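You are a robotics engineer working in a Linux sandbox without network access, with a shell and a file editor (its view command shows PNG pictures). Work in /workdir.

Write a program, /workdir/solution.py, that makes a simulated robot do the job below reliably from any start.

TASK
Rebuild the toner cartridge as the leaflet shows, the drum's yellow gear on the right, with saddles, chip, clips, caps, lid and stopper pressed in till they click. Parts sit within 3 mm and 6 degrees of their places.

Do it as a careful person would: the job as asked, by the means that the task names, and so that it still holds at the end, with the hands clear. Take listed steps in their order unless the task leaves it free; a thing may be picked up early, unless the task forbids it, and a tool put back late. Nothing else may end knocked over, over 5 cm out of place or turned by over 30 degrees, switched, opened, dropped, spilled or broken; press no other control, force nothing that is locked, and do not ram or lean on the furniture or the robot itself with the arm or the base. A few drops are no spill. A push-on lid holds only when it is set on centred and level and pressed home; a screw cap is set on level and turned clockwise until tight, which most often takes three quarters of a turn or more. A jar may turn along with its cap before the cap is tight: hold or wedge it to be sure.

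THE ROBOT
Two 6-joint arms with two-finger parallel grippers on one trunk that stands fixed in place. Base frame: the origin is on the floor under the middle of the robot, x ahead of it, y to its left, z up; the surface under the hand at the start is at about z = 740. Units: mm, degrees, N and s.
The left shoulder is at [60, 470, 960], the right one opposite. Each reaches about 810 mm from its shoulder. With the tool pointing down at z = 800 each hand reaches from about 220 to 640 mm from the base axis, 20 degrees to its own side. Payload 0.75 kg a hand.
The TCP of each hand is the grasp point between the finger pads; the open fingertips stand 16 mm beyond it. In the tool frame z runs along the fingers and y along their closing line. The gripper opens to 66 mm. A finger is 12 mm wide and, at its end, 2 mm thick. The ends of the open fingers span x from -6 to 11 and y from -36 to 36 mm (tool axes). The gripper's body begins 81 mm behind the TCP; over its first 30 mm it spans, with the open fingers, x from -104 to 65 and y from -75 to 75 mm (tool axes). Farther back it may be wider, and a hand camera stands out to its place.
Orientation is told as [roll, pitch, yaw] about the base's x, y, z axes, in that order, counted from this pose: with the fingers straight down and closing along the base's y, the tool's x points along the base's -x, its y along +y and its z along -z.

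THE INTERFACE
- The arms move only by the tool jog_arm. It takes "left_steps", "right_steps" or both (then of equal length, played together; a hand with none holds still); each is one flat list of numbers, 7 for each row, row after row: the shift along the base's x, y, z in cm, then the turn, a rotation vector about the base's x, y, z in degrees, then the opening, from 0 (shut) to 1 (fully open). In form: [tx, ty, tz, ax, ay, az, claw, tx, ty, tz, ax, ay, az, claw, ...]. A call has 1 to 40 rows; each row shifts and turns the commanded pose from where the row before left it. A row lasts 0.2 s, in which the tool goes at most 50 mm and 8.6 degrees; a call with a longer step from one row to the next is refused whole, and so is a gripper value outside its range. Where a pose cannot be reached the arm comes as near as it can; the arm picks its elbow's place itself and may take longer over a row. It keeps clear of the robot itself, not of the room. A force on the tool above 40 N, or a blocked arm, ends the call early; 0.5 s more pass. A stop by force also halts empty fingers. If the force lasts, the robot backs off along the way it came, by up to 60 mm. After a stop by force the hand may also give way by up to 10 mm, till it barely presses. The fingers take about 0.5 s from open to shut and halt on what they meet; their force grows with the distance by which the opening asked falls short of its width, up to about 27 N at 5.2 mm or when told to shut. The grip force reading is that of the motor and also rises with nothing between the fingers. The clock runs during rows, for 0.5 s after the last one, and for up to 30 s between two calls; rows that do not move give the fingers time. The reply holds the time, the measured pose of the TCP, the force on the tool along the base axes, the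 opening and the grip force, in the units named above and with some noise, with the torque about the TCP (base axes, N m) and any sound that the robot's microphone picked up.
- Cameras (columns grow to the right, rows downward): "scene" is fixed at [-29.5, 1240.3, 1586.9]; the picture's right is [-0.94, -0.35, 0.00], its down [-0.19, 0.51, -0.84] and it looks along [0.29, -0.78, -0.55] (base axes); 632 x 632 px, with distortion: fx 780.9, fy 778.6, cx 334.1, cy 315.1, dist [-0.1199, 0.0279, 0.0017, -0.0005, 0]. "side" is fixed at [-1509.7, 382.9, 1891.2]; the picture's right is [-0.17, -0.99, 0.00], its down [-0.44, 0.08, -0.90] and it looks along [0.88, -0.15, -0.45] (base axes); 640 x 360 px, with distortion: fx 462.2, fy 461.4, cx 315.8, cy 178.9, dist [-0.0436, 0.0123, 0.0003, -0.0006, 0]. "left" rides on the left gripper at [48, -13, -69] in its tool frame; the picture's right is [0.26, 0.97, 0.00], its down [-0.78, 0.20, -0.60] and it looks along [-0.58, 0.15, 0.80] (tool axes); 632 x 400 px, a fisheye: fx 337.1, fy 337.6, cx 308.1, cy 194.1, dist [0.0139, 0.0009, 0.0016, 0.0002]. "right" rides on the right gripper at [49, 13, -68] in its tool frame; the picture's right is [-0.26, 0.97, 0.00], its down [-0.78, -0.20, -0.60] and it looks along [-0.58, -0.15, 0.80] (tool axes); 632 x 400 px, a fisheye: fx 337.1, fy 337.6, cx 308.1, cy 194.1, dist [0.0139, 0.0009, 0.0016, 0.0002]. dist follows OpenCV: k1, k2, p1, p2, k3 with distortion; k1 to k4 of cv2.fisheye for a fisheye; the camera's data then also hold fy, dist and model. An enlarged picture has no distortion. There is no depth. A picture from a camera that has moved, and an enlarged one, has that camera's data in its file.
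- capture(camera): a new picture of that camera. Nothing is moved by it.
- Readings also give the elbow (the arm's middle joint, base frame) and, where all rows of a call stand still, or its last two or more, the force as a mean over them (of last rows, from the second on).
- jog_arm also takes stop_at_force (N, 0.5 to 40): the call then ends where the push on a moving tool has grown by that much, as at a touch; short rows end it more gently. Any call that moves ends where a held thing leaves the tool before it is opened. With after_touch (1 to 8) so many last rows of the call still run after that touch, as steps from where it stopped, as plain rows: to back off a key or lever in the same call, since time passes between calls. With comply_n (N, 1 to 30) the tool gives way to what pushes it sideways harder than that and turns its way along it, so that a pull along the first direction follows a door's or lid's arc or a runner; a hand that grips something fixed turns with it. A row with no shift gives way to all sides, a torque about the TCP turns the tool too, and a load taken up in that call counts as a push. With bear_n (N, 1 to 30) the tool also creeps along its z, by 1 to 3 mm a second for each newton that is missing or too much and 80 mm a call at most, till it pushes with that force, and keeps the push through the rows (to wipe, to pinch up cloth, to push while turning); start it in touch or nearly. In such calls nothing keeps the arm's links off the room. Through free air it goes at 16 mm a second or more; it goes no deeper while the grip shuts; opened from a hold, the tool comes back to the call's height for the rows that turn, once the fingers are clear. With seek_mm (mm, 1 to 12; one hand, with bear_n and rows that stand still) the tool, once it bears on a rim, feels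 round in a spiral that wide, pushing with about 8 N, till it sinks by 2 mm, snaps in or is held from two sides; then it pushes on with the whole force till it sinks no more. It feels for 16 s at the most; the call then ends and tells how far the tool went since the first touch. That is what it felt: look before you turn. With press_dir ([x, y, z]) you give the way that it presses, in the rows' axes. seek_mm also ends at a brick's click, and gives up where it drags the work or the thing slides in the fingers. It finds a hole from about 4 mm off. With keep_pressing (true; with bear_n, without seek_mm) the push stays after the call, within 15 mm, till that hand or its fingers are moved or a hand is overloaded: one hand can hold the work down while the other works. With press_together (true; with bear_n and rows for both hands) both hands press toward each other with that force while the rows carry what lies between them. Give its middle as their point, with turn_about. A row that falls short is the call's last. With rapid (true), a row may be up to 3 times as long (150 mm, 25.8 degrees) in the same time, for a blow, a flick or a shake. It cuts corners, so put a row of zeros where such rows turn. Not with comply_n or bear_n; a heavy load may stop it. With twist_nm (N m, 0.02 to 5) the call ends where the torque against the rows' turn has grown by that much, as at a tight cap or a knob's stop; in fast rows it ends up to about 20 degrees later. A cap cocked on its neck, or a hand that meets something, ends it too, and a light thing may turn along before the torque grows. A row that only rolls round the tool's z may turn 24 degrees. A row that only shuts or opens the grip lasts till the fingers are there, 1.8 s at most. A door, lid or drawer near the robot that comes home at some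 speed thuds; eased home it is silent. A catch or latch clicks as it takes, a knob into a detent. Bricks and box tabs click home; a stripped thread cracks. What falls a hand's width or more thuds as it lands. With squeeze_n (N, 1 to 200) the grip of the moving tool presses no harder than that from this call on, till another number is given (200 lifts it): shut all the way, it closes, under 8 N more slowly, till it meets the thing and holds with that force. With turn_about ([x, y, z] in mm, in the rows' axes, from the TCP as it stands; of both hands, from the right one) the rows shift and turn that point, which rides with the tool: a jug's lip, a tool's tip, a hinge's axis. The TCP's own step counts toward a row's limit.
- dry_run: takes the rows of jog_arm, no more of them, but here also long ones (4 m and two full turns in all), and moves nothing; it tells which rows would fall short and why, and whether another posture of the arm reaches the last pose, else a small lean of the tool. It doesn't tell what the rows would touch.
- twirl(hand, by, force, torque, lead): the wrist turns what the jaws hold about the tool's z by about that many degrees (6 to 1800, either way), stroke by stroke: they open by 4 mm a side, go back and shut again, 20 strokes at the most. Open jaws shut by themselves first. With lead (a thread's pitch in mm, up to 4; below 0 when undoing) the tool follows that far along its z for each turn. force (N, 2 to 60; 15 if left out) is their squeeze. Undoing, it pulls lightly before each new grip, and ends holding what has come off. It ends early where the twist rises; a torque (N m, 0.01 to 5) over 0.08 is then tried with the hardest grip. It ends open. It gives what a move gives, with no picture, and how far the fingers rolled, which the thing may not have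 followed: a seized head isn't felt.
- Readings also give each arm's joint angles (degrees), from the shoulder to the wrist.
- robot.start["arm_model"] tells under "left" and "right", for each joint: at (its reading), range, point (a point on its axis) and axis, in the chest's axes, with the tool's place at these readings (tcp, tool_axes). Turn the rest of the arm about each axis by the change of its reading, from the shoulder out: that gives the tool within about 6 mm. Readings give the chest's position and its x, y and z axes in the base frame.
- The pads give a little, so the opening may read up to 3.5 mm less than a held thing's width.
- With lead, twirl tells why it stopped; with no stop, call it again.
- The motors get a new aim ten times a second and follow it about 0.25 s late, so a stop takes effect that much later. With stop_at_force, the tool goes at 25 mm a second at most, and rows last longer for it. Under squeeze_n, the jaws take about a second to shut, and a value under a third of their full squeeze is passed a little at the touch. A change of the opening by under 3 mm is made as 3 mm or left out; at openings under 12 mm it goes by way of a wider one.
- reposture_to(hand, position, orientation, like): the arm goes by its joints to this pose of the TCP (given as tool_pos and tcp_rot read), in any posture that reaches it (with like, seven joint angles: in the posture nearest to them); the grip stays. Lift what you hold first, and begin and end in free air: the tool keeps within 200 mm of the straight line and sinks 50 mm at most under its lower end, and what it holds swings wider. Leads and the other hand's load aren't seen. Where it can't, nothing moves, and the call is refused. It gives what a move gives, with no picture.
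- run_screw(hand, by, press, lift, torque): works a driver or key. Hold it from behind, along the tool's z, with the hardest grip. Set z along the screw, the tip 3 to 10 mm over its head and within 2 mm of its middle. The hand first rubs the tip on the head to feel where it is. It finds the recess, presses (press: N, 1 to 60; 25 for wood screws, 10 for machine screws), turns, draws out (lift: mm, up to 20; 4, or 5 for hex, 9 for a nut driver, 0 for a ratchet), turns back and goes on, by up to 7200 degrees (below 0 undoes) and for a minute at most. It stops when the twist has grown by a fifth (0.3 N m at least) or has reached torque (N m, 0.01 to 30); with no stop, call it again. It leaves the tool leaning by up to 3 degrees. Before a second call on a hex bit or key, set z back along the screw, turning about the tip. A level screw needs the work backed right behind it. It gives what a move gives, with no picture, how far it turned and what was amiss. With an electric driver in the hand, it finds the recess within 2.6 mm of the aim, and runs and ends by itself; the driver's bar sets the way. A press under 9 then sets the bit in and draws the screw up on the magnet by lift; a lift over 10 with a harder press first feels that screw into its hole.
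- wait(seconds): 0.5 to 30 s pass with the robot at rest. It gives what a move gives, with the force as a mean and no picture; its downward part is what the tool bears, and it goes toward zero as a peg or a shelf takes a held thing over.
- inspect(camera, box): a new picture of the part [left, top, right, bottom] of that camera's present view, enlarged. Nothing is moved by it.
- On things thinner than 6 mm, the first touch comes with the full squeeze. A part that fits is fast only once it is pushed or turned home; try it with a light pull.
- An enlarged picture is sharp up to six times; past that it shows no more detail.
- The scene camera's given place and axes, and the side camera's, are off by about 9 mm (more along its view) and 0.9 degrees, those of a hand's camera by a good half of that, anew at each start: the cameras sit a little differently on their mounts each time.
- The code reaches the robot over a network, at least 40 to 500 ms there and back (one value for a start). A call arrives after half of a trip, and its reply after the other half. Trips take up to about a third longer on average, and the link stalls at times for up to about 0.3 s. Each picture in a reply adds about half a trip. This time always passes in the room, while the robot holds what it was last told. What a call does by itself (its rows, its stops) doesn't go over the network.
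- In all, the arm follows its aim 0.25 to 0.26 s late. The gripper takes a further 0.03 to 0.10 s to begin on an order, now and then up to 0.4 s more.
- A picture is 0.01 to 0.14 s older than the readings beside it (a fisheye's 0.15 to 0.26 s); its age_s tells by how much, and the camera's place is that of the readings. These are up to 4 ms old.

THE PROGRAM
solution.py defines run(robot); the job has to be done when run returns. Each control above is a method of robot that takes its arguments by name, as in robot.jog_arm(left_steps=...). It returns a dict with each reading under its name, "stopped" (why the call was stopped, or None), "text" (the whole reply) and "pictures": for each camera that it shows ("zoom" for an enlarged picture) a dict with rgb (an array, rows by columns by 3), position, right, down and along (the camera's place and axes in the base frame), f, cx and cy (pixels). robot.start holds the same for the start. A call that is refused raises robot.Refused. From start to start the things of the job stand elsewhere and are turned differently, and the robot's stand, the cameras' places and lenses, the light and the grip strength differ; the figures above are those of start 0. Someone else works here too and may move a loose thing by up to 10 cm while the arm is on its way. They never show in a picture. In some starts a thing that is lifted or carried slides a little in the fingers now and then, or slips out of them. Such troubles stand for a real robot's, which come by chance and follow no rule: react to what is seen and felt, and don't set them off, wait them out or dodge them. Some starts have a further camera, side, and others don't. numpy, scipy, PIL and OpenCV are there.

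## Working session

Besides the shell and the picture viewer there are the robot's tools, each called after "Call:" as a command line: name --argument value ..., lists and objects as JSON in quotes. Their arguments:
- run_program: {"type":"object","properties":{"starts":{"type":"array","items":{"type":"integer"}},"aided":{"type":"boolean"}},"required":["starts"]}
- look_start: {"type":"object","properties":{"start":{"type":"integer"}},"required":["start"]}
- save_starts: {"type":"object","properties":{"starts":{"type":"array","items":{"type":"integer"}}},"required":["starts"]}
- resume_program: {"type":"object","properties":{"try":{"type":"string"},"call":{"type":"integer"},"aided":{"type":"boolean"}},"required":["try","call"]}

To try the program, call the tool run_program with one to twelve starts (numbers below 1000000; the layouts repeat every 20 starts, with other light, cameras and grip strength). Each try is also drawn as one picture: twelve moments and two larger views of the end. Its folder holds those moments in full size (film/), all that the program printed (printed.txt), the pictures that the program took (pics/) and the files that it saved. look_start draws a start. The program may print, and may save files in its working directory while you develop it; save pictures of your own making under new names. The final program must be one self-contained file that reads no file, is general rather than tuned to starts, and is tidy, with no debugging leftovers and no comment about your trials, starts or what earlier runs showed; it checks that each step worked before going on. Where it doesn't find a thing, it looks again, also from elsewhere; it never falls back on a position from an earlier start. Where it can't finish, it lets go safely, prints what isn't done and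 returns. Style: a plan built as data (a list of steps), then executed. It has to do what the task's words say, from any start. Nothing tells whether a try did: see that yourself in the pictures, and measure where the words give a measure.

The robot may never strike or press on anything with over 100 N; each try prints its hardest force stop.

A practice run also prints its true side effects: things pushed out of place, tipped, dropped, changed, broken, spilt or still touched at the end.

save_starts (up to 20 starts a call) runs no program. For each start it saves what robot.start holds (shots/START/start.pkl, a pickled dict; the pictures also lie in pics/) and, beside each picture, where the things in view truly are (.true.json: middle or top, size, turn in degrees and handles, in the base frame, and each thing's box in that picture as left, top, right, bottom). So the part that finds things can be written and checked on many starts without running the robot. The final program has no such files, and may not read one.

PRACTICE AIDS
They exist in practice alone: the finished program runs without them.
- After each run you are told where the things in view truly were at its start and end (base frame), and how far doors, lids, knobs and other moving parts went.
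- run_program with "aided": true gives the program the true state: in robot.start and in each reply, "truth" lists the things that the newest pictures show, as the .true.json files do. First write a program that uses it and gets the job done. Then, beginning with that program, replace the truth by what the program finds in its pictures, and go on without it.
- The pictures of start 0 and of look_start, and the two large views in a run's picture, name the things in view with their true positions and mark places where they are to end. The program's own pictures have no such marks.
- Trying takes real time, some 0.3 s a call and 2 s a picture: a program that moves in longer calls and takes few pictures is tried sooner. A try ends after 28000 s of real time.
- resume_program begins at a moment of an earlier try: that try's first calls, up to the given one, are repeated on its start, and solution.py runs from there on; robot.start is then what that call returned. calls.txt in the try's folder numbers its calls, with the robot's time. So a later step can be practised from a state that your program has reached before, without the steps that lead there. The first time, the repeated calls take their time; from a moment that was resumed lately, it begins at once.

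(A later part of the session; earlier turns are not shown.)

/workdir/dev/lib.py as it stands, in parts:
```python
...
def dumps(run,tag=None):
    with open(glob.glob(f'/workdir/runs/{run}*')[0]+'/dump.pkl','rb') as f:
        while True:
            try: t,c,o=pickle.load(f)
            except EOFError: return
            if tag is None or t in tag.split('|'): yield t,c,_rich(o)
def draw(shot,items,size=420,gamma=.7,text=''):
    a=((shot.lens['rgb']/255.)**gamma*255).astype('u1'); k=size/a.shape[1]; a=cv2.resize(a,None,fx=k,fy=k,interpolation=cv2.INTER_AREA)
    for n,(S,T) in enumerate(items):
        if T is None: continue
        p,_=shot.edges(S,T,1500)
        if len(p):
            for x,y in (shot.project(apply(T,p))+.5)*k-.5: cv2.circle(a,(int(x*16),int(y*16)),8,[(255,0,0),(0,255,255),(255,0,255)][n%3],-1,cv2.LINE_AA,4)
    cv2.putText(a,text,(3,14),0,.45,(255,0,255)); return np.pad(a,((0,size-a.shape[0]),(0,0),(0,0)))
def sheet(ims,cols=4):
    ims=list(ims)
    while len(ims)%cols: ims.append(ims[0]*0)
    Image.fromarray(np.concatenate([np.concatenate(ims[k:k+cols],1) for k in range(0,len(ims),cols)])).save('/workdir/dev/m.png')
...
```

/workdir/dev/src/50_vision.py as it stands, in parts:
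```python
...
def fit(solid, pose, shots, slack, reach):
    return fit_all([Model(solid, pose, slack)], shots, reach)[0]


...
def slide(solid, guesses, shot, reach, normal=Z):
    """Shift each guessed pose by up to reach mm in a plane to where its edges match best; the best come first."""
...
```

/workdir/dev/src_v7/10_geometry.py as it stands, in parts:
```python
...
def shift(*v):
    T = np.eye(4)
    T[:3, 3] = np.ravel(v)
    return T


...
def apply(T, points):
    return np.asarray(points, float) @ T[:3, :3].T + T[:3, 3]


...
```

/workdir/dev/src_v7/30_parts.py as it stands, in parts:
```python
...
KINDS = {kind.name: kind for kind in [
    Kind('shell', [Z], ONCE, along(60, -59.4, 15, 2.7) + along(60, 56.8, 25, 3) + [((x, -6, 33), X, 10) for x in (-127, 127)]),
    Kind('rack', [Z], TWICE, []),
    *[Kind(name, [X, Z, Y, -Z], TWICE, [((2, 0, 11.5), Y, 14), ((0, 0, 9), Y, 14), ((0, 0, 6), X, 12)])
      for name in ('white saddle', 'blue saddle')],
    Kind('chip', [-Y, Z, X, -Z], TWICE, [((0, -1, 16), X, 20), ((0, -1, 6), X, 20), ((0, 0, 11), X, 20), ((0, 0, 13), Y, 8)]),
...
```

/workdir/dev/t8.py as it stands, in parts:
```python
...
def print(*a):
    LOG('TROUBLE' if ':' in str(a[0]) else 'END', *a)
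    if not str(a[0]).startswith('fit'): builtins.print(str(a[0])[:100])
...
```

View /workdir/dev/m.png

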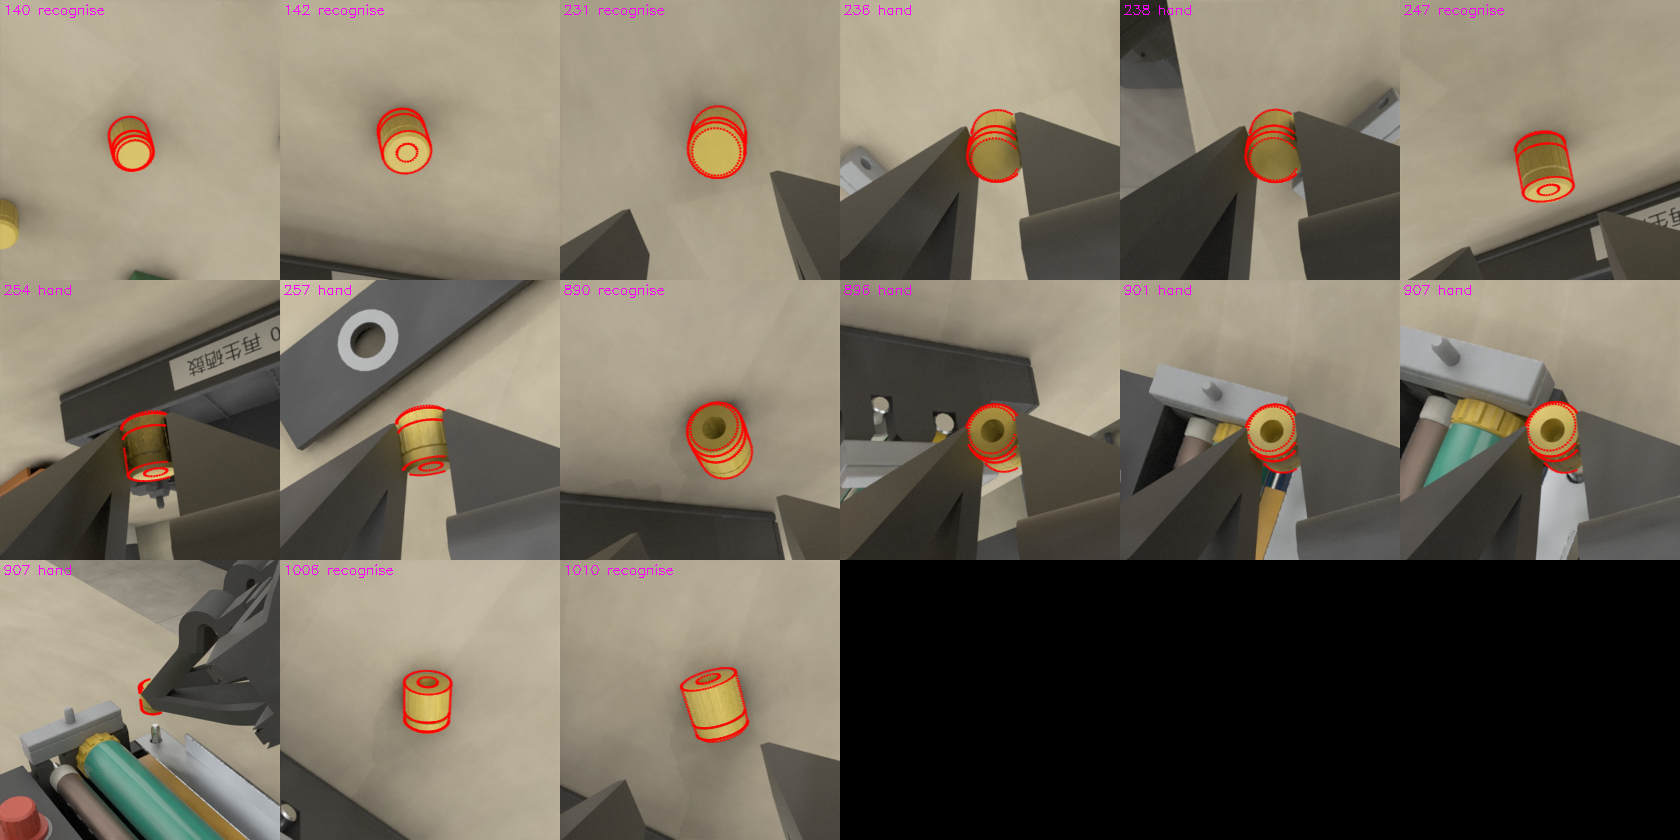

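```bash
cd /workdir; export OMP_NUM_THREADS=1 OPENBLAS_NUM_THREADS=1; sed -n '/^def edge_terms/,/^def table_cells/p' dev/src/50_vision.py; grep -a "^\[142\]" runs/049_start91/log.txt | cut -c1-150; cat > dev/t_q.py <<'E'
exec(open('/workdir/dev/lib.py').read())
ims=[]
for t,c,o in dumps('049_start91','recognise'):
    if c==142:
        k=KINDS['clip']; s=o[1]; print(apply(o[2],k.solid.middle),apply(o[3],k.solid.middle))
        for start in (o[2],o[3]):
            g=shift(*apply(start,k.solid.middle)[:2],0)@k.rests[0]
            sl=slide(k.solid,[g],s,14); 
            for P in (g,*sl):
                p,f=fit(k.solid,P,[s],(5,5,1.5,.3,.3,8),2); print(apply(P,k.solid.middle),apply(p,k.solid.middle),f); ims.append(draw(s,[(k.solid,p)],400,text='%.2f'%f))
sheet(ims[:4],4)
E
python3 dev/t_q.py
```

```text
def edge_terms(shot, points, along, pose, reach, pivots):
    """For edge points of a posed solid: how they move across their edges with a step about each pivot, how far off
    the picture has them and how clearly, the width and the noise of that search, and their weight."""
    world = apply(pose, points)
    uv, normals = shot.place(points, along, pose)
    scale = shot.scale(world.mean(0))
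    noise = 0.5 + 0.1 * scale
    span = int(np.clip(reach * scale, 2 * noise + 2, 30))
    off, clear = shot.offsets(uv, normals, span)
    pull = np.stack([((shot.project(world + 0.01 * e) - uv) * normals).sum(1) * 100 for e in np.eye(3)], 1)
    return ([np.c_[pull, np.radians(np.cross(world - pivot, pull))] for pivot in pivots],
            np.c_[off, clear, np.tile([span / 4, noise, 8 / np.sqrt(len(off))], (len(off), 1))])


def fit_all(models, shots, reach, loose=False):
    """Draw the models' edges onto those in the shots, from up to reach mm off; if loose, the cameras after the first
    may be a little off too. Returns each model's pose and the share of its edges that was found."""
    centre = apply(models[0].pose, models[0].solid.middle)
    starts = [m.pose @ shift(m.solid.middle) for m in models] + [shift(centre)] * len(shots)
    slacks = [m.slack for m in models] + [np.array(CAMERA_SLACK) * (1 if loose and k else 1e-3) for k in range(len(shots))]
    weigh = block_diag(*[np.kron(np.eye(2), axes.T) / np.asarray(slack, float)[:, None]
                         for axes, slack in zip([m.axes for m in models] + [np.eye(3)] * len(shots), slacks)])
    places, pairs = list(starts), list(product(range(len(models)), range(len(shots))))
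    cameras = [len(models) + [tuple(other.eye) for other in shots].index(tuple(shot.eye)) for shot in shots]
    for stage, share in enumerate((1, 0.8, 0.6, 0.4, 0.25, 0.15, 0.1, 0.1)):
        terms = []
        poses = {(m, k): shift(centre) @ inv(places[cameras[k]]) @ places[m] @ shift(-models[m].solid.middle) for m, k in pairs}
        if stage in (0, 4):
            edges = {(m, k): shots[k].edges(models[m].solid, poses[m, k], 900) for m, k in pairs}
        for (m, k), (points, along) in edges.items():
            if len(points) >= 20:
                pulls, rest = edge_terms(shots[k], points, along, poses[m, k], reach * share, [places[m][:3, 3], centre])
                J = np.zeros((len(points), len(places), 6))
                J[:, m], J[:, cameras[k]] = pulls[0], -pulls[1]
                terms.append(np.c_[J.reshape(len(J), -1), rest, np.full(len(J), m)])
        if not terms:
            return [(m.pose, 0.0) for m in models]
        terms = np.concatenate(terms)
        J, (off, clear, width, noise, weight, owner) = terms[:, :-6], terms[:, -6:].T
        back = weigh @ np.ravel([step_between(place, start) for place, start in zip(places, starts)])
        step = np.zeros(len(back))
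        for _ in range(5):
            w = clear * weight / noise ** 2 / (1 + ((off - J @ step) / width) ** 2) / 4
            step = np.linalg.solve((J.T * w) @ J + weigh.T @ weigh, (J.T * w) @ off + weigh.T @ back)
        places = [nudge(place, s) for place, s in zip(places, step.reshape(-1, 6))]
    found = (np.abs(off - J @ step) < noise + 0.2) * np.minimum(2 * clear, 1) * weight
    return [(place @ shift(-model.solid.middle), found[owner == m].sum() / (weight[owner == m].sum() + 1e-9))
            for m, (model, place) in enumerate(zip(models, places))]


def fit(solid, pose, shots, slack, reach):
    return fit_all([Model(solid, pose, slack)], shots, reach)[0]


def distance(solid, a, b):
    """How far apart a solid's corners are, on average, at two poses."""
    return np.linalg.norm(apply(a - b, solid.corners), axis=1).mean()


def best_fit(model, guesses, shots, reach):
    """The best of the fits from the model's own pose and from other guesses: by the share and the number of the edges
    that were found, by the colours, and by how near it stays to the model's pose."""
    def merit(pose, found):
        shown = sum(len(shot.edges(model.solid, pose, 900)[0]) for shot in shots)
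        colours = np.mean([shot.colour_match(model.solid, pose) for shot in shots])
        return found + 0.1 * np.log(shown + 1) + 0.25 * colours - min(0.012 * distance(model.solid, pose, model.pose), 0.08)

    fits = [fit_all([model._replace(pose=pose)], shots, reach)[0] for pose in [model.pose, *guesses]]
    LOG('      fits', np.array([found for _, found in fits]))
    return max(fits, key=lambda result: merit(*result)) if len(fits) > 1 else fits[0]


def slide(solid, guesses, shot, reach, normal=Z):
    """Shift each guessed pose by up to reach mm in a plane to where its edges match best; the best come first."""
    shown, _ = shot.edges(solid, guesses[0], 100)
    scale = min(shot.scale(apply(guesses[0], shown.mean(0) if len(shown) else solid.middle)), 30)
    step = max(2, round(scale * (2.0 if solid.radius > 50 else 0.8)))
    span = int(np.ceil(reach * scale / step))
    maps = shot.edge_maps(step)
    windows = np.lib.stride_tricks.sliding_window_view(
        np.pad(maps, ((0, 0), (span, span), (span, span)), constant_values=0.15), (2 * span + 1,) * 2, (1, 2))
    results = []
    for pose in guesses:
        points, along = shot.edges(solid, pose, 150 + int(solid.radius))
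        if len(points) >= 20:
            uv, normals = shot.place(points, along, pose)
            facing = np.round(np.arctan2(normals[:, 1], normals[:, 0]) / (np.pi / 8)).astype(int) % 8
            u, v = np.minimum(uv // step, np.array(maps.shape[:0:-1]) - 1).astype(int).T
            match = windows[facing, v, u].mean(0)
            wanted = (np.array(np.unravel_index(match.argmax(), match.shape))[::-1] - span) * step
            centre = apply(pose, points.mean(0))
            pull = (shot.project(centre + np.eye(3)) - shot.project(centre)).T
            results.append((match.max(), shift(np.linalg.solve(np.r_[pull, [normal]], np.r_[wanted, 0])) @ pose))
    return [pose for _, pose in sorted(results, key=lambda result: -result[0])]


CELL, CORNER, CELLS = 2.5, np.array([150, -600.0]), (256, 480)


def table_cells(height):
[142]       matches [0.53 0.83]
[142]       matches [0.45 0.88 0.44 0.89 0.41 0.89 0.37 0.82]
[142]       matches [0.73 0.81]
[142]   recognise clip 1.06 0.09 [439.44 -29.8  747.  ] [-0. -0. -1.] 0
[142] STATE 2
[142] STEP 2 fit the chip
[142]       fits route 820.0 0 0
[440. -30. 747.] [439.44 -29.8  747.  ]
[440.   -30.   746.95] [439.27 -29.93 748.11] 0.9002819400078761
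[440.73 -28.89 746.95] [439.29 -29.91 748.08] 0.9120549847097823
[439.44 -29.8  746.95] [439.27 -29.92 748.11] 0.915700696184706
[440.35 -29.52 746.95] [439.28 -29.92 748.09] 0.9104522987702943
```

View /workdir/dev/m.png

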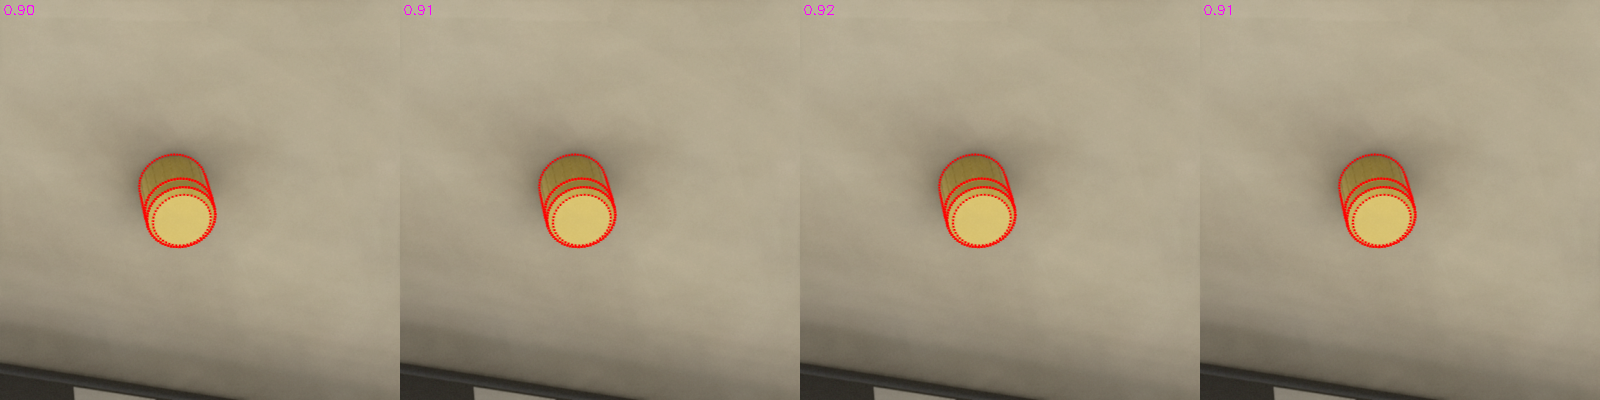

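```bash
cd /workdir; ls; ls dev dev/src; wc -l dev/src/*
```

```text
dev
pics
runs
shots
solution.py
start0
dev:
a1.py
a2.py
a3.py
ba.pkl
ba.py
base.py
big.py
blob.py
build.sh
cal.py
devlog.py
ed.py
ffing.py
ffing0.py
ffing2.py
fhand.py
fing.pkl
fkin.py
fkin2.py
fkin3.py
fkin4.py
flong.py
frack.py
froll.py
fshell.py
fsmall.py
geo.py
kin.py
kin_012_start16.pkl
kin_012_start3.pkl
kin_012_start5.pkl
lib.py
m.png
m1.png
mem.txt
mk.sh
mont.py
mount.pkl
paints.pkl
paints.py
paints2.py
paints3.pkl
paints3.py
photo.py
pic.py
plansim.py
plot.py
presses.py
ps1.txt
ps2.txt
psall.sh
r0.txt
r1.txt
rank.py
rank2.py
sh.sh
sheet.py
shell.pkl
show.sh
small.pkl
smoke.py
src
src_v1
src_v2
src_v3
src_v4
src_v5
src_v6
src_v7
t1.py
t10.py
t11.py
t2.py
t3.py
t4.py
t5.py
t6.py
t7.py
t8.py
t9.py
t_a.py
t_ask.py
t_b.py
t_c.py
t_h.py
t_hand.py
t_hv.py
t_hv2.py
t_i.py
t_j.py
t_k.py
t_l.py
t_m.py
t_n.py
t_o.py
t_p.py
t_q.py
tr.sh
true16.py
v1.py
vd.py
wire.py
zm.py

dev/src:
10_geometry.py
20_solid.py
30_parts.py
40_arm.py
50_vision.py
60_rig.py
70_senses.py
75_planner.py
80_hands.py
90_plan.py
    60 dev/src/10_geometry.py
   142 dev/src/20_solid.py
   159 dev/src/30_parts.py
   204 dev/src/40_arm.py
   332 dev/src/50_vision.py
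   152 dev/src/60_rig.py
   309 dev/src/70_senses.py
   189 dev/src/75_planner.py
   396 dev/src/80_hands.py
    59 dev/src/90_plan.py
  2002 total
```

```bash
cd /workdir; cat dev/src/30_parts*; cat dev/src/90_plan*
```

```text
# ---------------------------------------------------------------- the things of the job
# Each is drawn as it sits in the cartridge: x to the right, y from the front to the back, z up.

def shell_pieces():
    def tower(x0, x1, y0, y1, front, back, knee, top):
        return prism(0, x0, x1, [(y0, 4), (y1, 4), (y1, knee), (y1 - back, top), (y0 + front, top), (y0, knee)])

    def pocket(x, y, half_x, half_y, wall, top):
        def section(middle, half, k):
            return [(middle + k * (half + out), z) for out, z in ((0, 4), (wall, 4), (wall, top), (1, top), (0, top - 1.6))]
        return ([prism(1, y - half_y - wall, y + half_y + wall, section(x, half_x, k)) for k in (-1, 1)]
                + [prism(0, x - half_x, x + half_x, section(y, half_y, k)) for k in (-1, 1)])

    end = [box(122, 132, -58.1, -37, 4, 21.8), tower(122, 132, -37, -21.3, 0, 2, 37, 40),
           box(122, 132, -21.3, -12.5, 4, 28), tower(122, 132, -12.5, 0.75, 2, 2, 37, 40),
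           box(122, 132, 0.75, 7.55, 4, 24), tower(122, 132, 7.55, 16.7, 2, 0, 37, 40),
           box(122, 132, 16.7, 20.1, 4, 30), box(129, 132, 20.1, 58.3, 4, 32),
           tower(117.4, 129, 22.1, 35.85, 0, 2.5, 20, 24), box(117.4, 129, 35.85, 42.6, 4, 13),
           tower(117.4, 129, 42.6, 55.25, 2.5, 0, 20, 24), box(105.85, 118.2, -54.7, -42.3, 4, 29.8),
           rod(2, 29.8, 41, 2.1, at=(112, -48.5), shiny=True), *pocket(108, -27.95, 6.25, 7.25, 2.6, 9)]
    end += [rod(2, 40, 47, 2.3, at=(127.5, y), taper=0.9) for y in (-28.9, 12.2)]
    end += [box(x - 0.5, x + 0.5, -58.1, 20.1, 4, 5) for x in (16.1, 48.3, 80.5)]
    rest = [box(-132, 132, -60.8, 58.3, 0.4, 4), box(-132, 132, -60.8, -58.1, 4, 21.8), box(-129, 129, 20.1, 22.1, 4, 32),
            box(-129, 129, 55.25, 58.3, 4, 32), box(-85.9, -53.8, -77.1, -60.8, 0.4, 4),
            *pocket(-69.85, -69.05, 10.3, 4.3, 3, 12)]
    return [p._replace(paint='black') for p in mirrored(end) + rest]


def saddle_pieces(paint):
    prong = prism(0, -6, 6, [(3.4, 9.5), (7, 9.5), (7, 15), (4.85, 15), (3.4, 12.9)], paint)
    return [box(-6, 6, -7, 7, 0, 9.5, paint), *mirrored([prong], 1)]


SHAPES = {
    'shell': shell_pieces(),
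    'rack': [box(-85, 85, -104, 104, 0, 4, 'wood'), *mirrored([box(63, 77, -100, 100, 4, 20)._replace(shiny=True)])],
    'white saddle': saddle_pieces('white'),
    'blue saddle': saddle_pieces('blue'),
    'chip': [box(-10, 10, -3.9, 3.9, 0, 22, 'green'), *mirrored(mirrored([box(1.5, 7.6, -4.05, -3.9, 11, 19.1)]), 1)],
    'charge roller': [rod(0, -100.7, 100.7, 6, 'black'), rod(0, -114, 114, 3, shiny=True)],
    'developer roller': [rod(0, -113, 113, 7, 'brown'), *mirrored([rod(0, 113, 121.2, 6.7, 'white')]),
                         rod(0, -131, 131, 3, shiny=True)],
    'drum': [rod(0, -113, 113, 12, 'teal'), rod(0, 113, 121.2, 11.6, 'yellow'), rod(0, -121.2, -113, 12, 'black'),
             rod(0, -131, 131, 4, shiny=True)],
    'auger': [rod(0, -112.5, 112.5, 4.6, 'white'), *mirrored([rod(0, 112.5, 115.5, 6.3, 'white')]),
              rod(0, -127, 127, 2.9, 'white')],
    'lid': [box(-128.6, 128.6, -16.2, 16.2, 0, 5, 'black'), box(-132, 132, -19, 19, 5, 9, 'black'),
            box(-32, 32, -7, 7, 9, 21, 'blue'), box(-102, -58, -8, 8, 9, 9.1, 'white'),
            rod(2, 9, 9.1, 12.5, at=(85, 0)), rod(2, 9.1, 9.2, 7.3, at=(85, 0))],
    'wiper': [box(-120, 120, -9, 9, 0, 2, 'steel'), box(-94.7, 94.7, -9, -7.4, 2, 12), box(-104, 104, 9, 17.8, 0, 1.9, 'amber'),
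              *mirrored([rod(2, 2, 2.1, 3.2, at=(112, 0))])],
    'stopper': [rod(2, 0, 6, 7, 'red'), rod(2, 6, 8.5, 11, 'red'), rod(2, 8.5, 20, 8, 'red'), rod(2, 20, 21, 8, 'red', taper=1)],
    'cap': [box(-6, 6, -26, 26, 0, 7.8, 'grey'), box(-5.7, 5.7, -25.7, 25.7, 7.8, 11.6, 'grey'),
            rod(2, 11.6, 18.5, 2.4, 'grey'), rod(2, 18.5, 20, 2.4, 'grey', taper=0.9),
            *mirrored([rod(2, -0.1, 0, 2.9, at=(0, 20.6))], 1)],
    'clip': [rod(2, 0, 9, 6.55, 'yellow'), rod(2, 9, 12, 6.45, 'yellow'), rod(2, 12, 13, 6.45, 'yellow', taper=1),
             rod(2, -0.1, 0, 2.8)],
    'cover': [box(-134, 134, -24, 24, 7, 9.5, 'orange'), *mirrored([box(-116, 116, 22, 24, 0, 7, 'orange')], 1),
              *mirrored([rod(2, 9.5, 9.6, 3.2, at=(127.5, 0))])],
}
RACK = 16.0


def upright(up):
    """The turn that brings a direction to the vertical."""
    up = unit(np.array(up, float))
    axis = np.cross(up, Z) if abs(up[2]) < 1 else X
    return turn(unit(axis) * np.degrees(np.arccos(up[2])))


def about(axis, step, through=(0, 0, 0)):
    return np.array([shift(through) @ turn(axis * a) @ shift(-np.array(through)) for a in np.arange(0, 360, step)])


class Kind:
    """What is known of a kind of thing.

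    ups: the directions that may point up where it lies, the likeliest first
    same: the turns that leave it as it was
    grips: where the fingers may meet it: (middle, closing direction, width)
    striking: whether it is large and dark or coloured enough not to be taken for a piece of the leaflet
    """

    def __init__(self, name, ups, same, grips, rolls=False):
        self.name, self.same, self.grips, self.rolls = name, same, grips, rolls
        self.long = max(np.ptp(np.r_[p.a, p.b], axis=0).max() for p in SHAPES[name]) > 100
        self.striking = self.long and SHAPES[name][0].paint != 'white'
        self.solid = Solid(SHAPES[name], 1.5 if self.long else 0.6)
        self.rests = [self.lying(upright(up)) for up in ups]
        self.rests += [shift(Z * RACK) @ self.rests[0]] if rolls else []

    def turnings(self, rest, step):
        """The rest turned about the vertical in such steps, without those that look alike."""
        alike = np.sum(self.same[:, :3, :3] @ rest[2, :3] @ rest[2, :3] > 0.999)
        return about(Z, step)[:max(1, round(360 / step / alike))] @ rest

    def alike(self, a, b):
        """Whether two poses are turned the same way, as far as it matters."""
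        return np.trace((inv(a) @ b @ self.same)[:, :3, :3], axis1=1, axis2=2).max() > 2.8

    def lying(self, R):
        """The pose, so turned, on the table with its middle over the origin."""
        middle = apply(R, self.solid.middle)
        return shift(-middle[0], -middle[1], TABLE - round(apply(R, self.solid.corners)[:, 2].min() * 2 - 0.4) / 2) @ R


def along(reach, y, z, width):
    return [((x, y, z), Y, width) for x in (0, -reach / 3, reach / 3, -2 * reach / 3, 2 * reach / 3, -reach, reach)]


def roller(name, width, reach, ends_alike=True):
    same = np.concatenate([about(X, 10) @ end for end in (TWICE if ends_alike else ONCE)])
    return Kind(name, [Z], same, along(reach, 0, 0, width), rolls=True)


ONCE, TWICE, ROUND = about(Z, 360), about(Z, 180), about(Z, 15)
KINDS = {kind.name: kind for kind in [
    Kind('shell', [Z], ONCE, along(60, -59.4, 15, 2.7) + along(60, 56.8, 25, 3) + [((x, -6, 33), X, 10) for x in (-127, 127)]),
    Kind('rack', [Z], TWICE, []),
    *[Kind(name, [X, Z, Y, -Z], TWICE, [((2, 0, 11.5), Y, 14), ((0, 0, 9), Y, 14), ((0, 0, 6), X, 12)])
      for name in ('white saddle', 'blue saddle')],
    Kind('chip', [-Y, Z, X, -Z], TWICE, [((0, -1, 16), X, 20), ((0, -1, 6), X, 20), ((0, 0, 11), X, 20), ((0, 0, 13), Y, 8)]),
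    roller('charge roller', 12, 51), roller('developer roller', 14, 51), roller('drum', 24, 51, False), roller('auger', 14, 90),
    Kind('lid', [Z], ONCE, along(21, 0, 17.5, 14) + along(90, 0, 7.5, 38)),
    Kind('wiper', [Z], ONCE, along(75, -8.2, 9.5, 1.6)),
    Kind('stopper', [Z, (1, 0, -0.25), -Z], ROUND, [((0, 0, 16), Y, 16)]),
    Kind('cap', [X, Z, Y, (0.8, 0, -0.6)], TWICE, [((0, 0, 7), Y, 52), ((0, 0, 7), X, 12)]),
    Kind('clip', [Z, X, -Z], ROUND, [((0, 0, 7), Y, 13)]),
    Kind('cover', [Z], TWICE, along(96, 0, 8, 48)),
]}
# The shell slides by any of its walls, but hangs level only from the middle of its divider.
HANGING_SHELL = Kind('shell', [Z], ONCE, along(9, 21.1, 28, 2.7))


class Part:
    """A thing of the job: where it belongs in the shell's frame, and where it was last seen.

    entry: how high above its seat it first meets what guides it there
    push: the most force in N with which it is pressed till it clicks; none for a part that is only laid in
    drop: how high above its seat it is let go, since the fingers have no room lower down
    button: where on it the fingertips may press, if not on the middle of its top
    """

    def __init__(self, kind, seat=(0, 0, 0), entry=0.0, push=0, drop=0.0, button=None):
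        self.kind, self.seat, self.entry, self.push, self.drop = KINDS[kind], shift(seat), entry, push, drop
        self.name, self.solid = kind, self.kind.solid
        self.button = shift(button or Z * self.solid.high[2])
        self.ends = np.array([self.solid.middle + X * k * self.solid.high[0] * self.kind.long for k in (-1, 1)])
        self.pose = None
        self.sure = self.fitted = False
        self.failed = []

    @property
    def middle(self):
        return apply(self.pose, self.solid.middle)

    @property
    def body(self):
        return Body(self.solid, self.pose)
# ---------------------------------------------------------------- the job

Step = namedtuple('Step', 'name action tries')


def leaflet():
    """The parts in the leaflet's order, each with its seat in the shell."""
    return [
        Part('chip', (-69.85, -69.05, 4), entry=9, push=24),
        Part('white saddle', (-108, -27.95, 4), entry=5, push=28),
        Part('blue saddle', (108, -27.95, 4), entry=5, push=28),
        Part('charge roller', (0, -27.95, 16.5), entry=8.5),
        Part('developer roller', (0, 4.15, 27), entry=20),
        Part('drum', (0, -16.9, 32), entry=20, drop=5),
        Part('auger', (0, 39.2, 16), entry=19, drop=11),
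        Part('lid', (0, 38.7, 27), entry=5, push=36),
        Part('wiper', (0, -48.5, 29.8), entry=11.2),
        Part('stopper', (85, 38.7, 30), entry=6, push=32),
        Part('cap', (-127.5, -8.35, 40.2), entry=7, push=24, button=(0, 8, 12)),
        Part('cap', (127.5, -8.35, 40.2), entry=7, push=24, button=(0, 8, 12)),
        Part('clip', (-112, -48.5, 31.8), entry=9, push=28),
        Part('clip', (112, -48.5, 31.8), entry=9, push=28),
        Part('cover', (0, -8.35, 45.8), entry=7.6),
    ]


def plan_for(hands):
    return [Step('calibrate the arms on the shell', hands.calibrate, 3),
            Step('look the table over', hands.survey, 3),
            *[Step('fit the ' + part.name, partial(hands.install, part), 8) for part in hands.parts],
            Step('draw the hands back', hands.withdraw, 3)]


def succeeds(step, hands):
    """Try a step till it works, recovering after each trouble."""
    for attempt in range(step.tries):
        try:
            if attempt:
                hands.recover()
            step.action()
            return True
        except (Trouble, hands.robot.Refused, np.linalg.LinAlgError) as trouble:
            print('%s: %s' % (step.name, trouble))
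    return False


def execute(plan, hands):
    for k, step in enumerate(plan):
        if not succeeds(step, hands):
            succeeds(Step('let go', hands.recover, 3), hands)
            succeeds(plan[-1], hands)
            print('Not done: %s.' % ', '.join(rest.name for rest in plan[k:]))
            return
    print('The cartridge is rebuilt.')


def run(robot):
    hands = Hands(robot, leaflet())
    execute(plan_for(hands), hands)
```

```bash
cd /workdir; cat dev/src/70_senses*
```

```text
# ---------------------------------------------------------------- calibrating and finding

# The shell's pose in the frame of an arm's camera, at these joint readings.
Sight = namedtuple('Sight', 'arm reading local')
WORKTOP = np.array([(180, -580), (740, 580)])


def flat(pose):
    """The pose set level on the table."""
    return shift(*pose[:2, 3], TABLE) @ turn(Z * heading(pose[:, 0]))


def spun(pose, pivot, angle):
    return moved_about(pose, pivot, np.r_[0, 0, 0, 0, 0, angle])


def matches(kind, guesses, shot, reach, most, *known):
    """Fits of a thing that lies on something, from the best guesses and any known poses, scored by edges and colours."""
    slack = (5, 5, 1.5, 0.3, 0.3, 3 if kind.long else 8)
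    fits = [fit(kind.solid, pose, [shot], slack, 4 if kind.long else 2)
            for pose in [*known, *slide(kind.solid, guesses, shot, reach)[:most]]]
    LOG('      matches', np.array([(found, shot.colour_match(kind.solid, pose)) for pose, found in fits]).ravel())
    return [(found + 0.4 * shot.colour_match(kind.solid, pose), pose) for pose, found in fits]


class Senses(Rig):
    """The rig, able to learn its own errors and to find the things."""

    def measure_mount(self, arm):
        """Find where the camera truly sits on the hand, from the look of the fingers."""
        edges = FingerEdges(arm.gap)
        for attempt in range(4):
            tool = arm.tool
            shot = self.shoot(arm, apply(tool, edges.rows[::8, :3]))
            shot.screens = []
            ray = unit(apply(tool, edges.middle) - shot.eye)
            guesses = slide(edges, [shift(ray * d) @ tool for d in range(-15, 16, 3)], shot, 16, ray)
            seen, found = max((fit(edges, pose, [shot], (9, 9, 9, 0.4, 0.4, 0.4), 2.5) for pose in guesses[:3]),
                              key=lambda result: result[1])
            LOG('mount', arm.hand, found, (inv(seen) @ shot.camera)[:3, 3] - arm.mount[:3, 3])
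            if found > 0.75:
                arm.mount = arm.seen_mount = inv(seen) @ shot.camera
                return
            self.travel(arm, shift(60, 70 * arm.side, 0) @ tool)
        raise Trouble('the %s camera does not show the fingers' % arm.hand)

    def scan(self, low, high, times):
        """Wide pictures that show each spot of this stretch of the table so many times, as far as they can."""
        def spots(pitch):
            return np.array([(low[0] + (high[0] - low[0]) * u, low[1] + (high[1] - low[1]) * v, TABLE)
                             for u in spaced(high[0] - low[0], pitch) for v in spaced(high[1] - low[1], pitch)])

        cells, options, shots = spots(30), [], []
        for arm, spot in product(self.arms, spots(130)):
            poses, strain = self.viewpoints(arm, spot, (330,), (0, 20))
            for pose in self.random.permutation(poses[strain < 1])[:14]:
                view = View(arm.lens, pose @ arm.mount, fingers(pose, FULL_GAP, 4))
                options.append((arm, pose, view.sees(cells) & (unit(view.eye - cells)[:, 2] > 0.68)))
        wanted, chosen = np.full(len(cells), times), []
        while options and len(chosen) < 14:
            arm, pose, seen = options.pop(np.argmax([(wanted[seen] ** 2).sum() for _, _, seen in options]))
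            if (wanted[seen] ** 2).sum() < max(2, len(cells) / 60):
                break
            if not touches(arm.bodies(arm.solve(pose), FULL_GAP), self.obstacles(), 20):
                wanted = np.maximum(wanted - seen, 0)
                chosen.append((arm, pose))
        for arm in self.arms:
            for pose in sorted((pose for a, pose in chosen if a is arm), key=lambda pose: arm.solve(pose)[5]):
                self.look_from(arm, pose)
                shots.append(self.shoot(arm, but=[self.shell, self.rack, *self.parts]))
            self.park(arm)
        return shots

    def shell_in(self, shot, guesses, doubt):
        """The shell's pose as one shot has it when the camera's own is doubt mm off, and how well it fits."""
        solid = self.shell.solid
        ray = unit(apply(guesses[0], solid.middle) - shot.eye)
        spread = (-1, -0.5, 0, 0.5, 1) if doubt > 6 else (0,)
        guesses = [shift(ray * far * doubt / 2) @ moved_about(pose, apply(pose, solid.middle), np.r_[0, 0, 0, ray * roll * doubt / 7])
                   for pose in guesses for far in spread for roll in spread]
        fits = [fit(solid, pose, [shot], (20, 20, 20, 5, 5, 5), 5) for pose in slide(solid, guesses, shot, doubt + 5, ray)[:4]]
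        pose, _ = max(fits, key=lambda result: result[1], default=(guesses[0], 0))
        return fit(solid, pose, [shot], (20, 20, 20, 5, 5, 5), 2.5)

    def shell_anywhere(self, arm):
        """Find the shell wherever it stands in the view of an arm's camera."""
        shell = self.shell
        _, pose = sightings(shell.solid, shell.kind.rests[0], [self.shoot(arm, but=[shell])], 1)[0]
        shot = self.shoot(arm, bounds(shell.solid, pose, 25))
        flipped = spun(pose, apply(pose, shell.solid.middle), 180)
        return max((self.shell_in(shot, [guess], 35) for guess in (pose, flipped)), key=lambda result: result[1])

    def calibrate(self):
        """Find the joints' offsets and the shell, from pictures of the shell in many postures."""
        shell, (left, right), sights = self.shell, self.arms, []
        for arm in self.arms:
            self.park(arm)
        for arm in self.arms:
            self.measure_mount(arm)
        shell.pose = None
        shell.pose = sightings(shell.solid, shell.kind.rests[0], self.scan((330, -300), (680, 300), 1), 1)[0][1]
        for arm, wanted in ((left, 7), (right, 7), (left, 8)):
            failed = []
            while (good := sum(sight.arm is arm for sight in sights)) < wanted:
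                def sameness(arm, poses):
                    postures = failed + [sight.reading for sight in sights if sight.arm is arm]
                    gaps = [np.linalg.norm((arm.solve(poses) - q) / (25, 30, 40, 45, 40, 90), axis=1) for q in postures]
                    return sum(4 * np.exp(-gap ** 2 / 3) for gap in gaps)

                self.face([arm], apply(shell.pose, grid_over(Z * 25, 110, 45)), (240, 300), (0, 20, 35, 48) if good else (0, 20, 30),
                          [shell], sameness, 0.75)
                shot = self.shoot(arm, bounds(shell.solid, shell.pose, 10 if good > 2 else 30))
                pose, found = self.shell_in(shot, [shell.pose], (45, 30, 20, 10)[min(good, 3)]) if sights else (None, 0)
                if found < 0.5:
                    pose, found = self.shell_anywhere(arm)
                LOG('calib', arm.hand, found, arm.angles, step_between(shell.pose, pose))
                if found < 0.5:
                    failed.append(arm.reading)
                    if len(failed) > 4:
                        raise Trouble('the %s camera cannot make out the shell' % arm.hand)
                    continue
                sights.append(Sight(arm, arm.reading, inv(shot.camera) @ pose))
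                if self.solve_offsets(sights, pose) > 6:
                    raise Trouble('the shell has been moved')
            self.park(arm)

    def solve_offsets(self, sights, latest):
        """Set the joint offsets, the cameras' slight turns and the shell's pose that explain the sights best.
        Returns the worst misfit in mm."""
        def unpack(x):
            errors = {arm: (e[:6], moved_about(arm.seen_mount, FingerEdges.middle, np.r_[0, 0, 0, e[6:]]))
                      for arm, e in zip(self.arms, x[3:].reshape(2, 9))}
            return shift(x[0], x[1], TABLE) @ turn(Z * x[2]), errors

        def misfits(pose, errors):
            return np.array([step_between(pose, arm.forward(reading + errors[arm][0]) @ errors[arm][1] @ local)
                             for arm, reading, local in sights])

        def residuals(x):
            seen = misfits(*unpack(x)) / (0.7, 0.7, 0.7, 0.25, 0.25, 0.2)
            soften = (1 + (seen ** 2).sum(1, keepdims=True) / 12) ** -0.35
            return np.r_[(seen * soften).ravel(), x[3:] / np.tile((0.6, 0.8, 0.8, 2, 2, 3, 0.2, 0.2, 0.2), 2)]

        start = np.r_[latest[:2, 3], heading(latest[:, 0]), np.ravel([np.r_[arm.offset, 0, 0, 0] for arm in self.arms])]
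        self.shell.pose, errors = unpack(least_squares(residuals, start).x)
        for arm in self.arms:
            arm.aim = arm.aim + errors[arm][0] - arm.offset
            arm.offset, arm.mount = errors[arm]
        LOG('  solved', [a.offset for a in self.arms], np.linalg.norm(misfits(self.shell.pose, errors)[:, :3], axis=1).max(), np.sqrt((misfits(self.shell.pose, errors) ** 2).mean(0)))
        return np.linalg.norm(misfits(self.shell.pose, errors)[:, :3], axis=1).max()

    def survey(self):
        """Find the table's edge, the rack, the parts, and whatever else stands at the back."""
        shots = self.scan(*WORKTOP, 2)
        DUMP('survey', shots)
        self.edge = table_edge(shots) + 6
        self.background = [UNKNOWN._replace(pose=shift(self.shell.middle[0] - 480, 0, 0))]
        _, self.rack.pose = sightings(self.rack.solid, self.rack.kind.rests[0], shots, 1)[0]
        self.rack.pose, found = fit(self.rack.solid, self.rack.pose, shots, (8, 8, 0.1, 0.05, 0.05, 4), 10)
        LOG('edge', self.edge, 'rack', self.rack.middle, found)
        for part in self.parts[::-1]:
            if part.kind.striking:
                self.search(part, shots)
        self.covered = sum(chart(shots, TABLE, ['table', 'shade']).values()) < 0.4
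        self.outline_background()
        for part in sorted(self.parts, key=lambda part: not part.kind.long):
            if not part.kind.striking:
                self.search(part, shots)

    def outline_background(self):
        """What covers the back of the table and is no thing of the job is kept clear of, as a wall."""
        cells = table_cells(TABLE + 2)
        for solid, pose, _ in self.things():
            local = apply(inv(pose), cells)
            self.covered &= ((local < solid.low - 28) | (local > solid.high + 28)).any(1).reshape(CELLS)
        crowded = self.covered.reshape(CELLS[0] // 8, 8, -1, 4).mean((1, 3)) > 0.45
        corners = [(x, y) for x, y in CORNER + CELL * np.argwhere(crowded[:-1] & crowded[1:]) * (8, 4) if x > 520 and abs(y) < 480]
        fronts = {y: max(min(x for x, beside in corners if 0 <= k * (beside - y) < 65) for k in (-1, 1)) for _, y in corners}
        pieces = [prism(1, y - 3, y + 13, [(x - 14, TABLE), (900, TABLE), (900, 990), (x + 40, 990)]) for y, x in fronts.items()]
        self.background = [Body(Solid(pieces, 200), np.eye(4))] if pieces else []
        LOG('background', {int(y): int(x) for y, x in sorted(fronts.items())[::3]})

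    def search(self, part, shots):
        """Look closely at the likeliest places in these shots till the part is found there."""
        kind, part.pose = part.kind, None
        cells = table_cells(TABLE + 2).reshape(*CELLS, 3)
        allowed = (cells[..., 0] > self.edge) & (cells[..., 0] < 760) & (np.abs(cells[..., 1]) < 580)
        for solid, pose, _ in [] if kind.striking else self.background:
            allowed &= [solid.depth(apply(inv(pose), row)) > 20 for row in cells]
        known = self.things([self.rack])
        candidates = [(score + 0.2 * (kind.rolls and self.share_on_rack(pose) > 0.5), pose)
                      for rest in kind.rests[:2] for score, pose in sightings(kind.solid, rest, shots, 4, known, allowed)]
        tried = []
        for score, pose in sorted(candidates, key=lambda candidate: -candidate[0]):
            if kind.long:
                pose = self.laid(kind, pose, shots)
            middle = apply(pose, kind.solid.middle)
            if score > 0.08 and len(tried) < 6 and all(np.linalg.norm(middle - t) > 12 for t in tried):
                tried.append(middle)
                part.pose = pose
                LOG('candidate', kind.name, score, middle)
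                if self.examine(part):
                    return True
                part.pose = None
        return False

    def examine(self, part):
        """Look closely at where the part should lie, and from other sides while it is in doubt how; whether it is there."""
        long, sides = part.kind.long, []

        def side(arm, poses):
            return unit((poses @ arm.mount)[..., :2, 3] - part.middle[:2])

        def sameness(arm, poses):
            return sum(3 * (side(arm, poses) @ other) ** 2 for other in sides)

        for _ in range(2):
            arm = self.face(self.arms, bounds(part.solid, part.pose, 2 if long else 12), (260, 320) if long else (170, 210),
                            (0, 15, 30) if long else (20, 32), [part], sameness, 0.85 if long else 0.99)
            lead = arm and self.recognise(part, self.shoot(arm, bounds(part.solid, part.pose, 20), [part]))
            if lead is None:
                break
            sides.append(side(arm, arm.tool))
            if lead > 0.06:
                break
        part.sure = bool(sides)
        return part.sure

    def recognise(self, part, shot):
        """Fit the part to a shot in the way of lying that fits best. Returns its lead over any other, or None."""
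        kind, solid = part.kind, part.solid
        if kind.long:
            ways = [(0, [spun(part.pose, part.middle, half + angle) for angle in (0, -3, 3)]) for half in (0, 180)]
        else:
            spot = shift(*part.middle[:2], apply(part.pose, solid.corners)[:, 2].min() - TABLE)
            ways = [(0.1 * (k < 2), spot @ kind.turnings(rest, 140 / solid.radius)) for k, rest in enumerate(kind.rests)]
        results = [(score + likely, score, shift(Z * apply(guesses[0] - pose, solid.middle)[2]) @ pose)
                   for likely, guesses in ways for score, pose in matches(kind, guesses, shot, 14, 1 if kind.long else 4)]
        rank, score, pose = max(results, key=lambda result: result[0], default=(0, 0, part.pose))
        lead = rank - max((other for other, _, rival in results if not kind.alike(pose, rival)), default=0)
        LOG('  recognise', kind.name, score, lead, apply(pose, solid.middle), pose[2, :3], round(heading(pose[:, 0])))
        DUMP('recognise', (kind.name, shot, part.pose, pose))
        if score > (0.62 if kind.long else 0.72):
            part.pose = pose
            return lead

    def last_look(self, part, arm):
        """Fit the part, lying as it did, to a shot from the hand that is about to take it."""
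        shot = self.shoot(arm, bounds(part.solid, part.pose, 14))
        step = 2 if part.kind.long else 7
        guesses = [spun(part.pose, part.middle, angle) for angle in (0, -step, step)]
        score, pose = max(matches(part.kind, guesses, shot, 9, 3, part.pose),
                          key=lambda result: result[0] - 0.015 * distance(part.solid, result[1], part.pose))
        LOG('  last look', part.name, score, step_between(part.pose, pose))
        DUMP('recognise', (part.name, shot, part.pose, pose))
        if score < 0.6:
            raise Trouble('the %s is not where it was' % part.name)
        part.pose = pose

    def share_on_rack(self, pose):
        """How much of a roller's length is over the rack."""
        local = apply(inv(self.rack.pose) @ pose, np.outer(np.linspace(-110, 110, 11), X))
        return (np.abs(local[:, :2]) < (87, 106)).all(1).mean()

    def settled(self, kind, pose):
        """How a thing is likeliest to lie when it has come down from this pose."""
        rest = kind.rests[int(kind.rolls and self.share_on_rack(pose) > 0)]
        return shift(*apply(pose, kind.solid.middle)[:2], 0) @ turn(Z * heading(pose[:, 0])) @ rest

    def laid(self, kind, pose, shots):
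        """Fit a long part to wide shots. A roller lies on the rack or on the table, or leans from one to the other."""
        if kind.rolls:
            pose, _ = fit(kind.solid, pose, shots, (8, 8, 6, 3, 3, 3), 8)
            if 0 < self.share_on_rack(pose) < 0.5:
                return pose
        return fit(kind.solid, self.settled(kind, pose), shots, (8, 8, 0.1, 0.05, 0.05, 3), 8)[0]

    def locate(self, part):
        """Find a part again: where it was, round about there, then all over the table."""
        near = [] if part.pose is None else [np.clip(part.middle[:2] + np.outer((-1, 1), np.full(2, 110 + part.solid.radius)), *WORKTOP)]
        if not (near and self.examine(part)) and not any(self.search(part, self.scan(*stretch, 2)) for stretch in [*near, WORKTOP]):
            raise Trouble('the %s is nowhere to be seen' % part.name)
        self.outline_background()

    def find_shell(self):
        """Take a close look at the shell where it should stand or, failing that, where wide pictures suggest.
        Returns the arm that looked."""
        shell = self.shell
        for attempt in range(3):
            if attempt:
                shell.pose = sightings(shell.solid, shell.kind.rests[0], self.scan((250, -330), (680, 330), 1), 1)[0][1]
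            shell.pose = flat(shell.pose)
            arm = self.face(self.arms, apply(shell.pose, grid_over(Z * 25, 120, 55)), (260, 320), (0, 15, 30) if attempt else (0, 15), [shell])
            if arm:
                pose, found = (self.shell_anywhere(arm) if attempt else
                               self.shell_in(self.shoot(arm, bounds(shell.solid, shell.pose, 20)), [shell.pose], 10))
                LOG('find shell', found, step_between(shell.pose, pose))
                if found > 0.5:
                    shell.pose, shell.sure = flat(pose), True
                    return arm
        raise Trouble('the shell is nowhere to be seen')

    def catch_up(self):
        """Find whatever may not be where it was last seen."""
        if not self.shell.sure:
            self.find_shell()
        for part in self.parts:
            if not part.sure and not part.fitted:
                self.locate(part)
```

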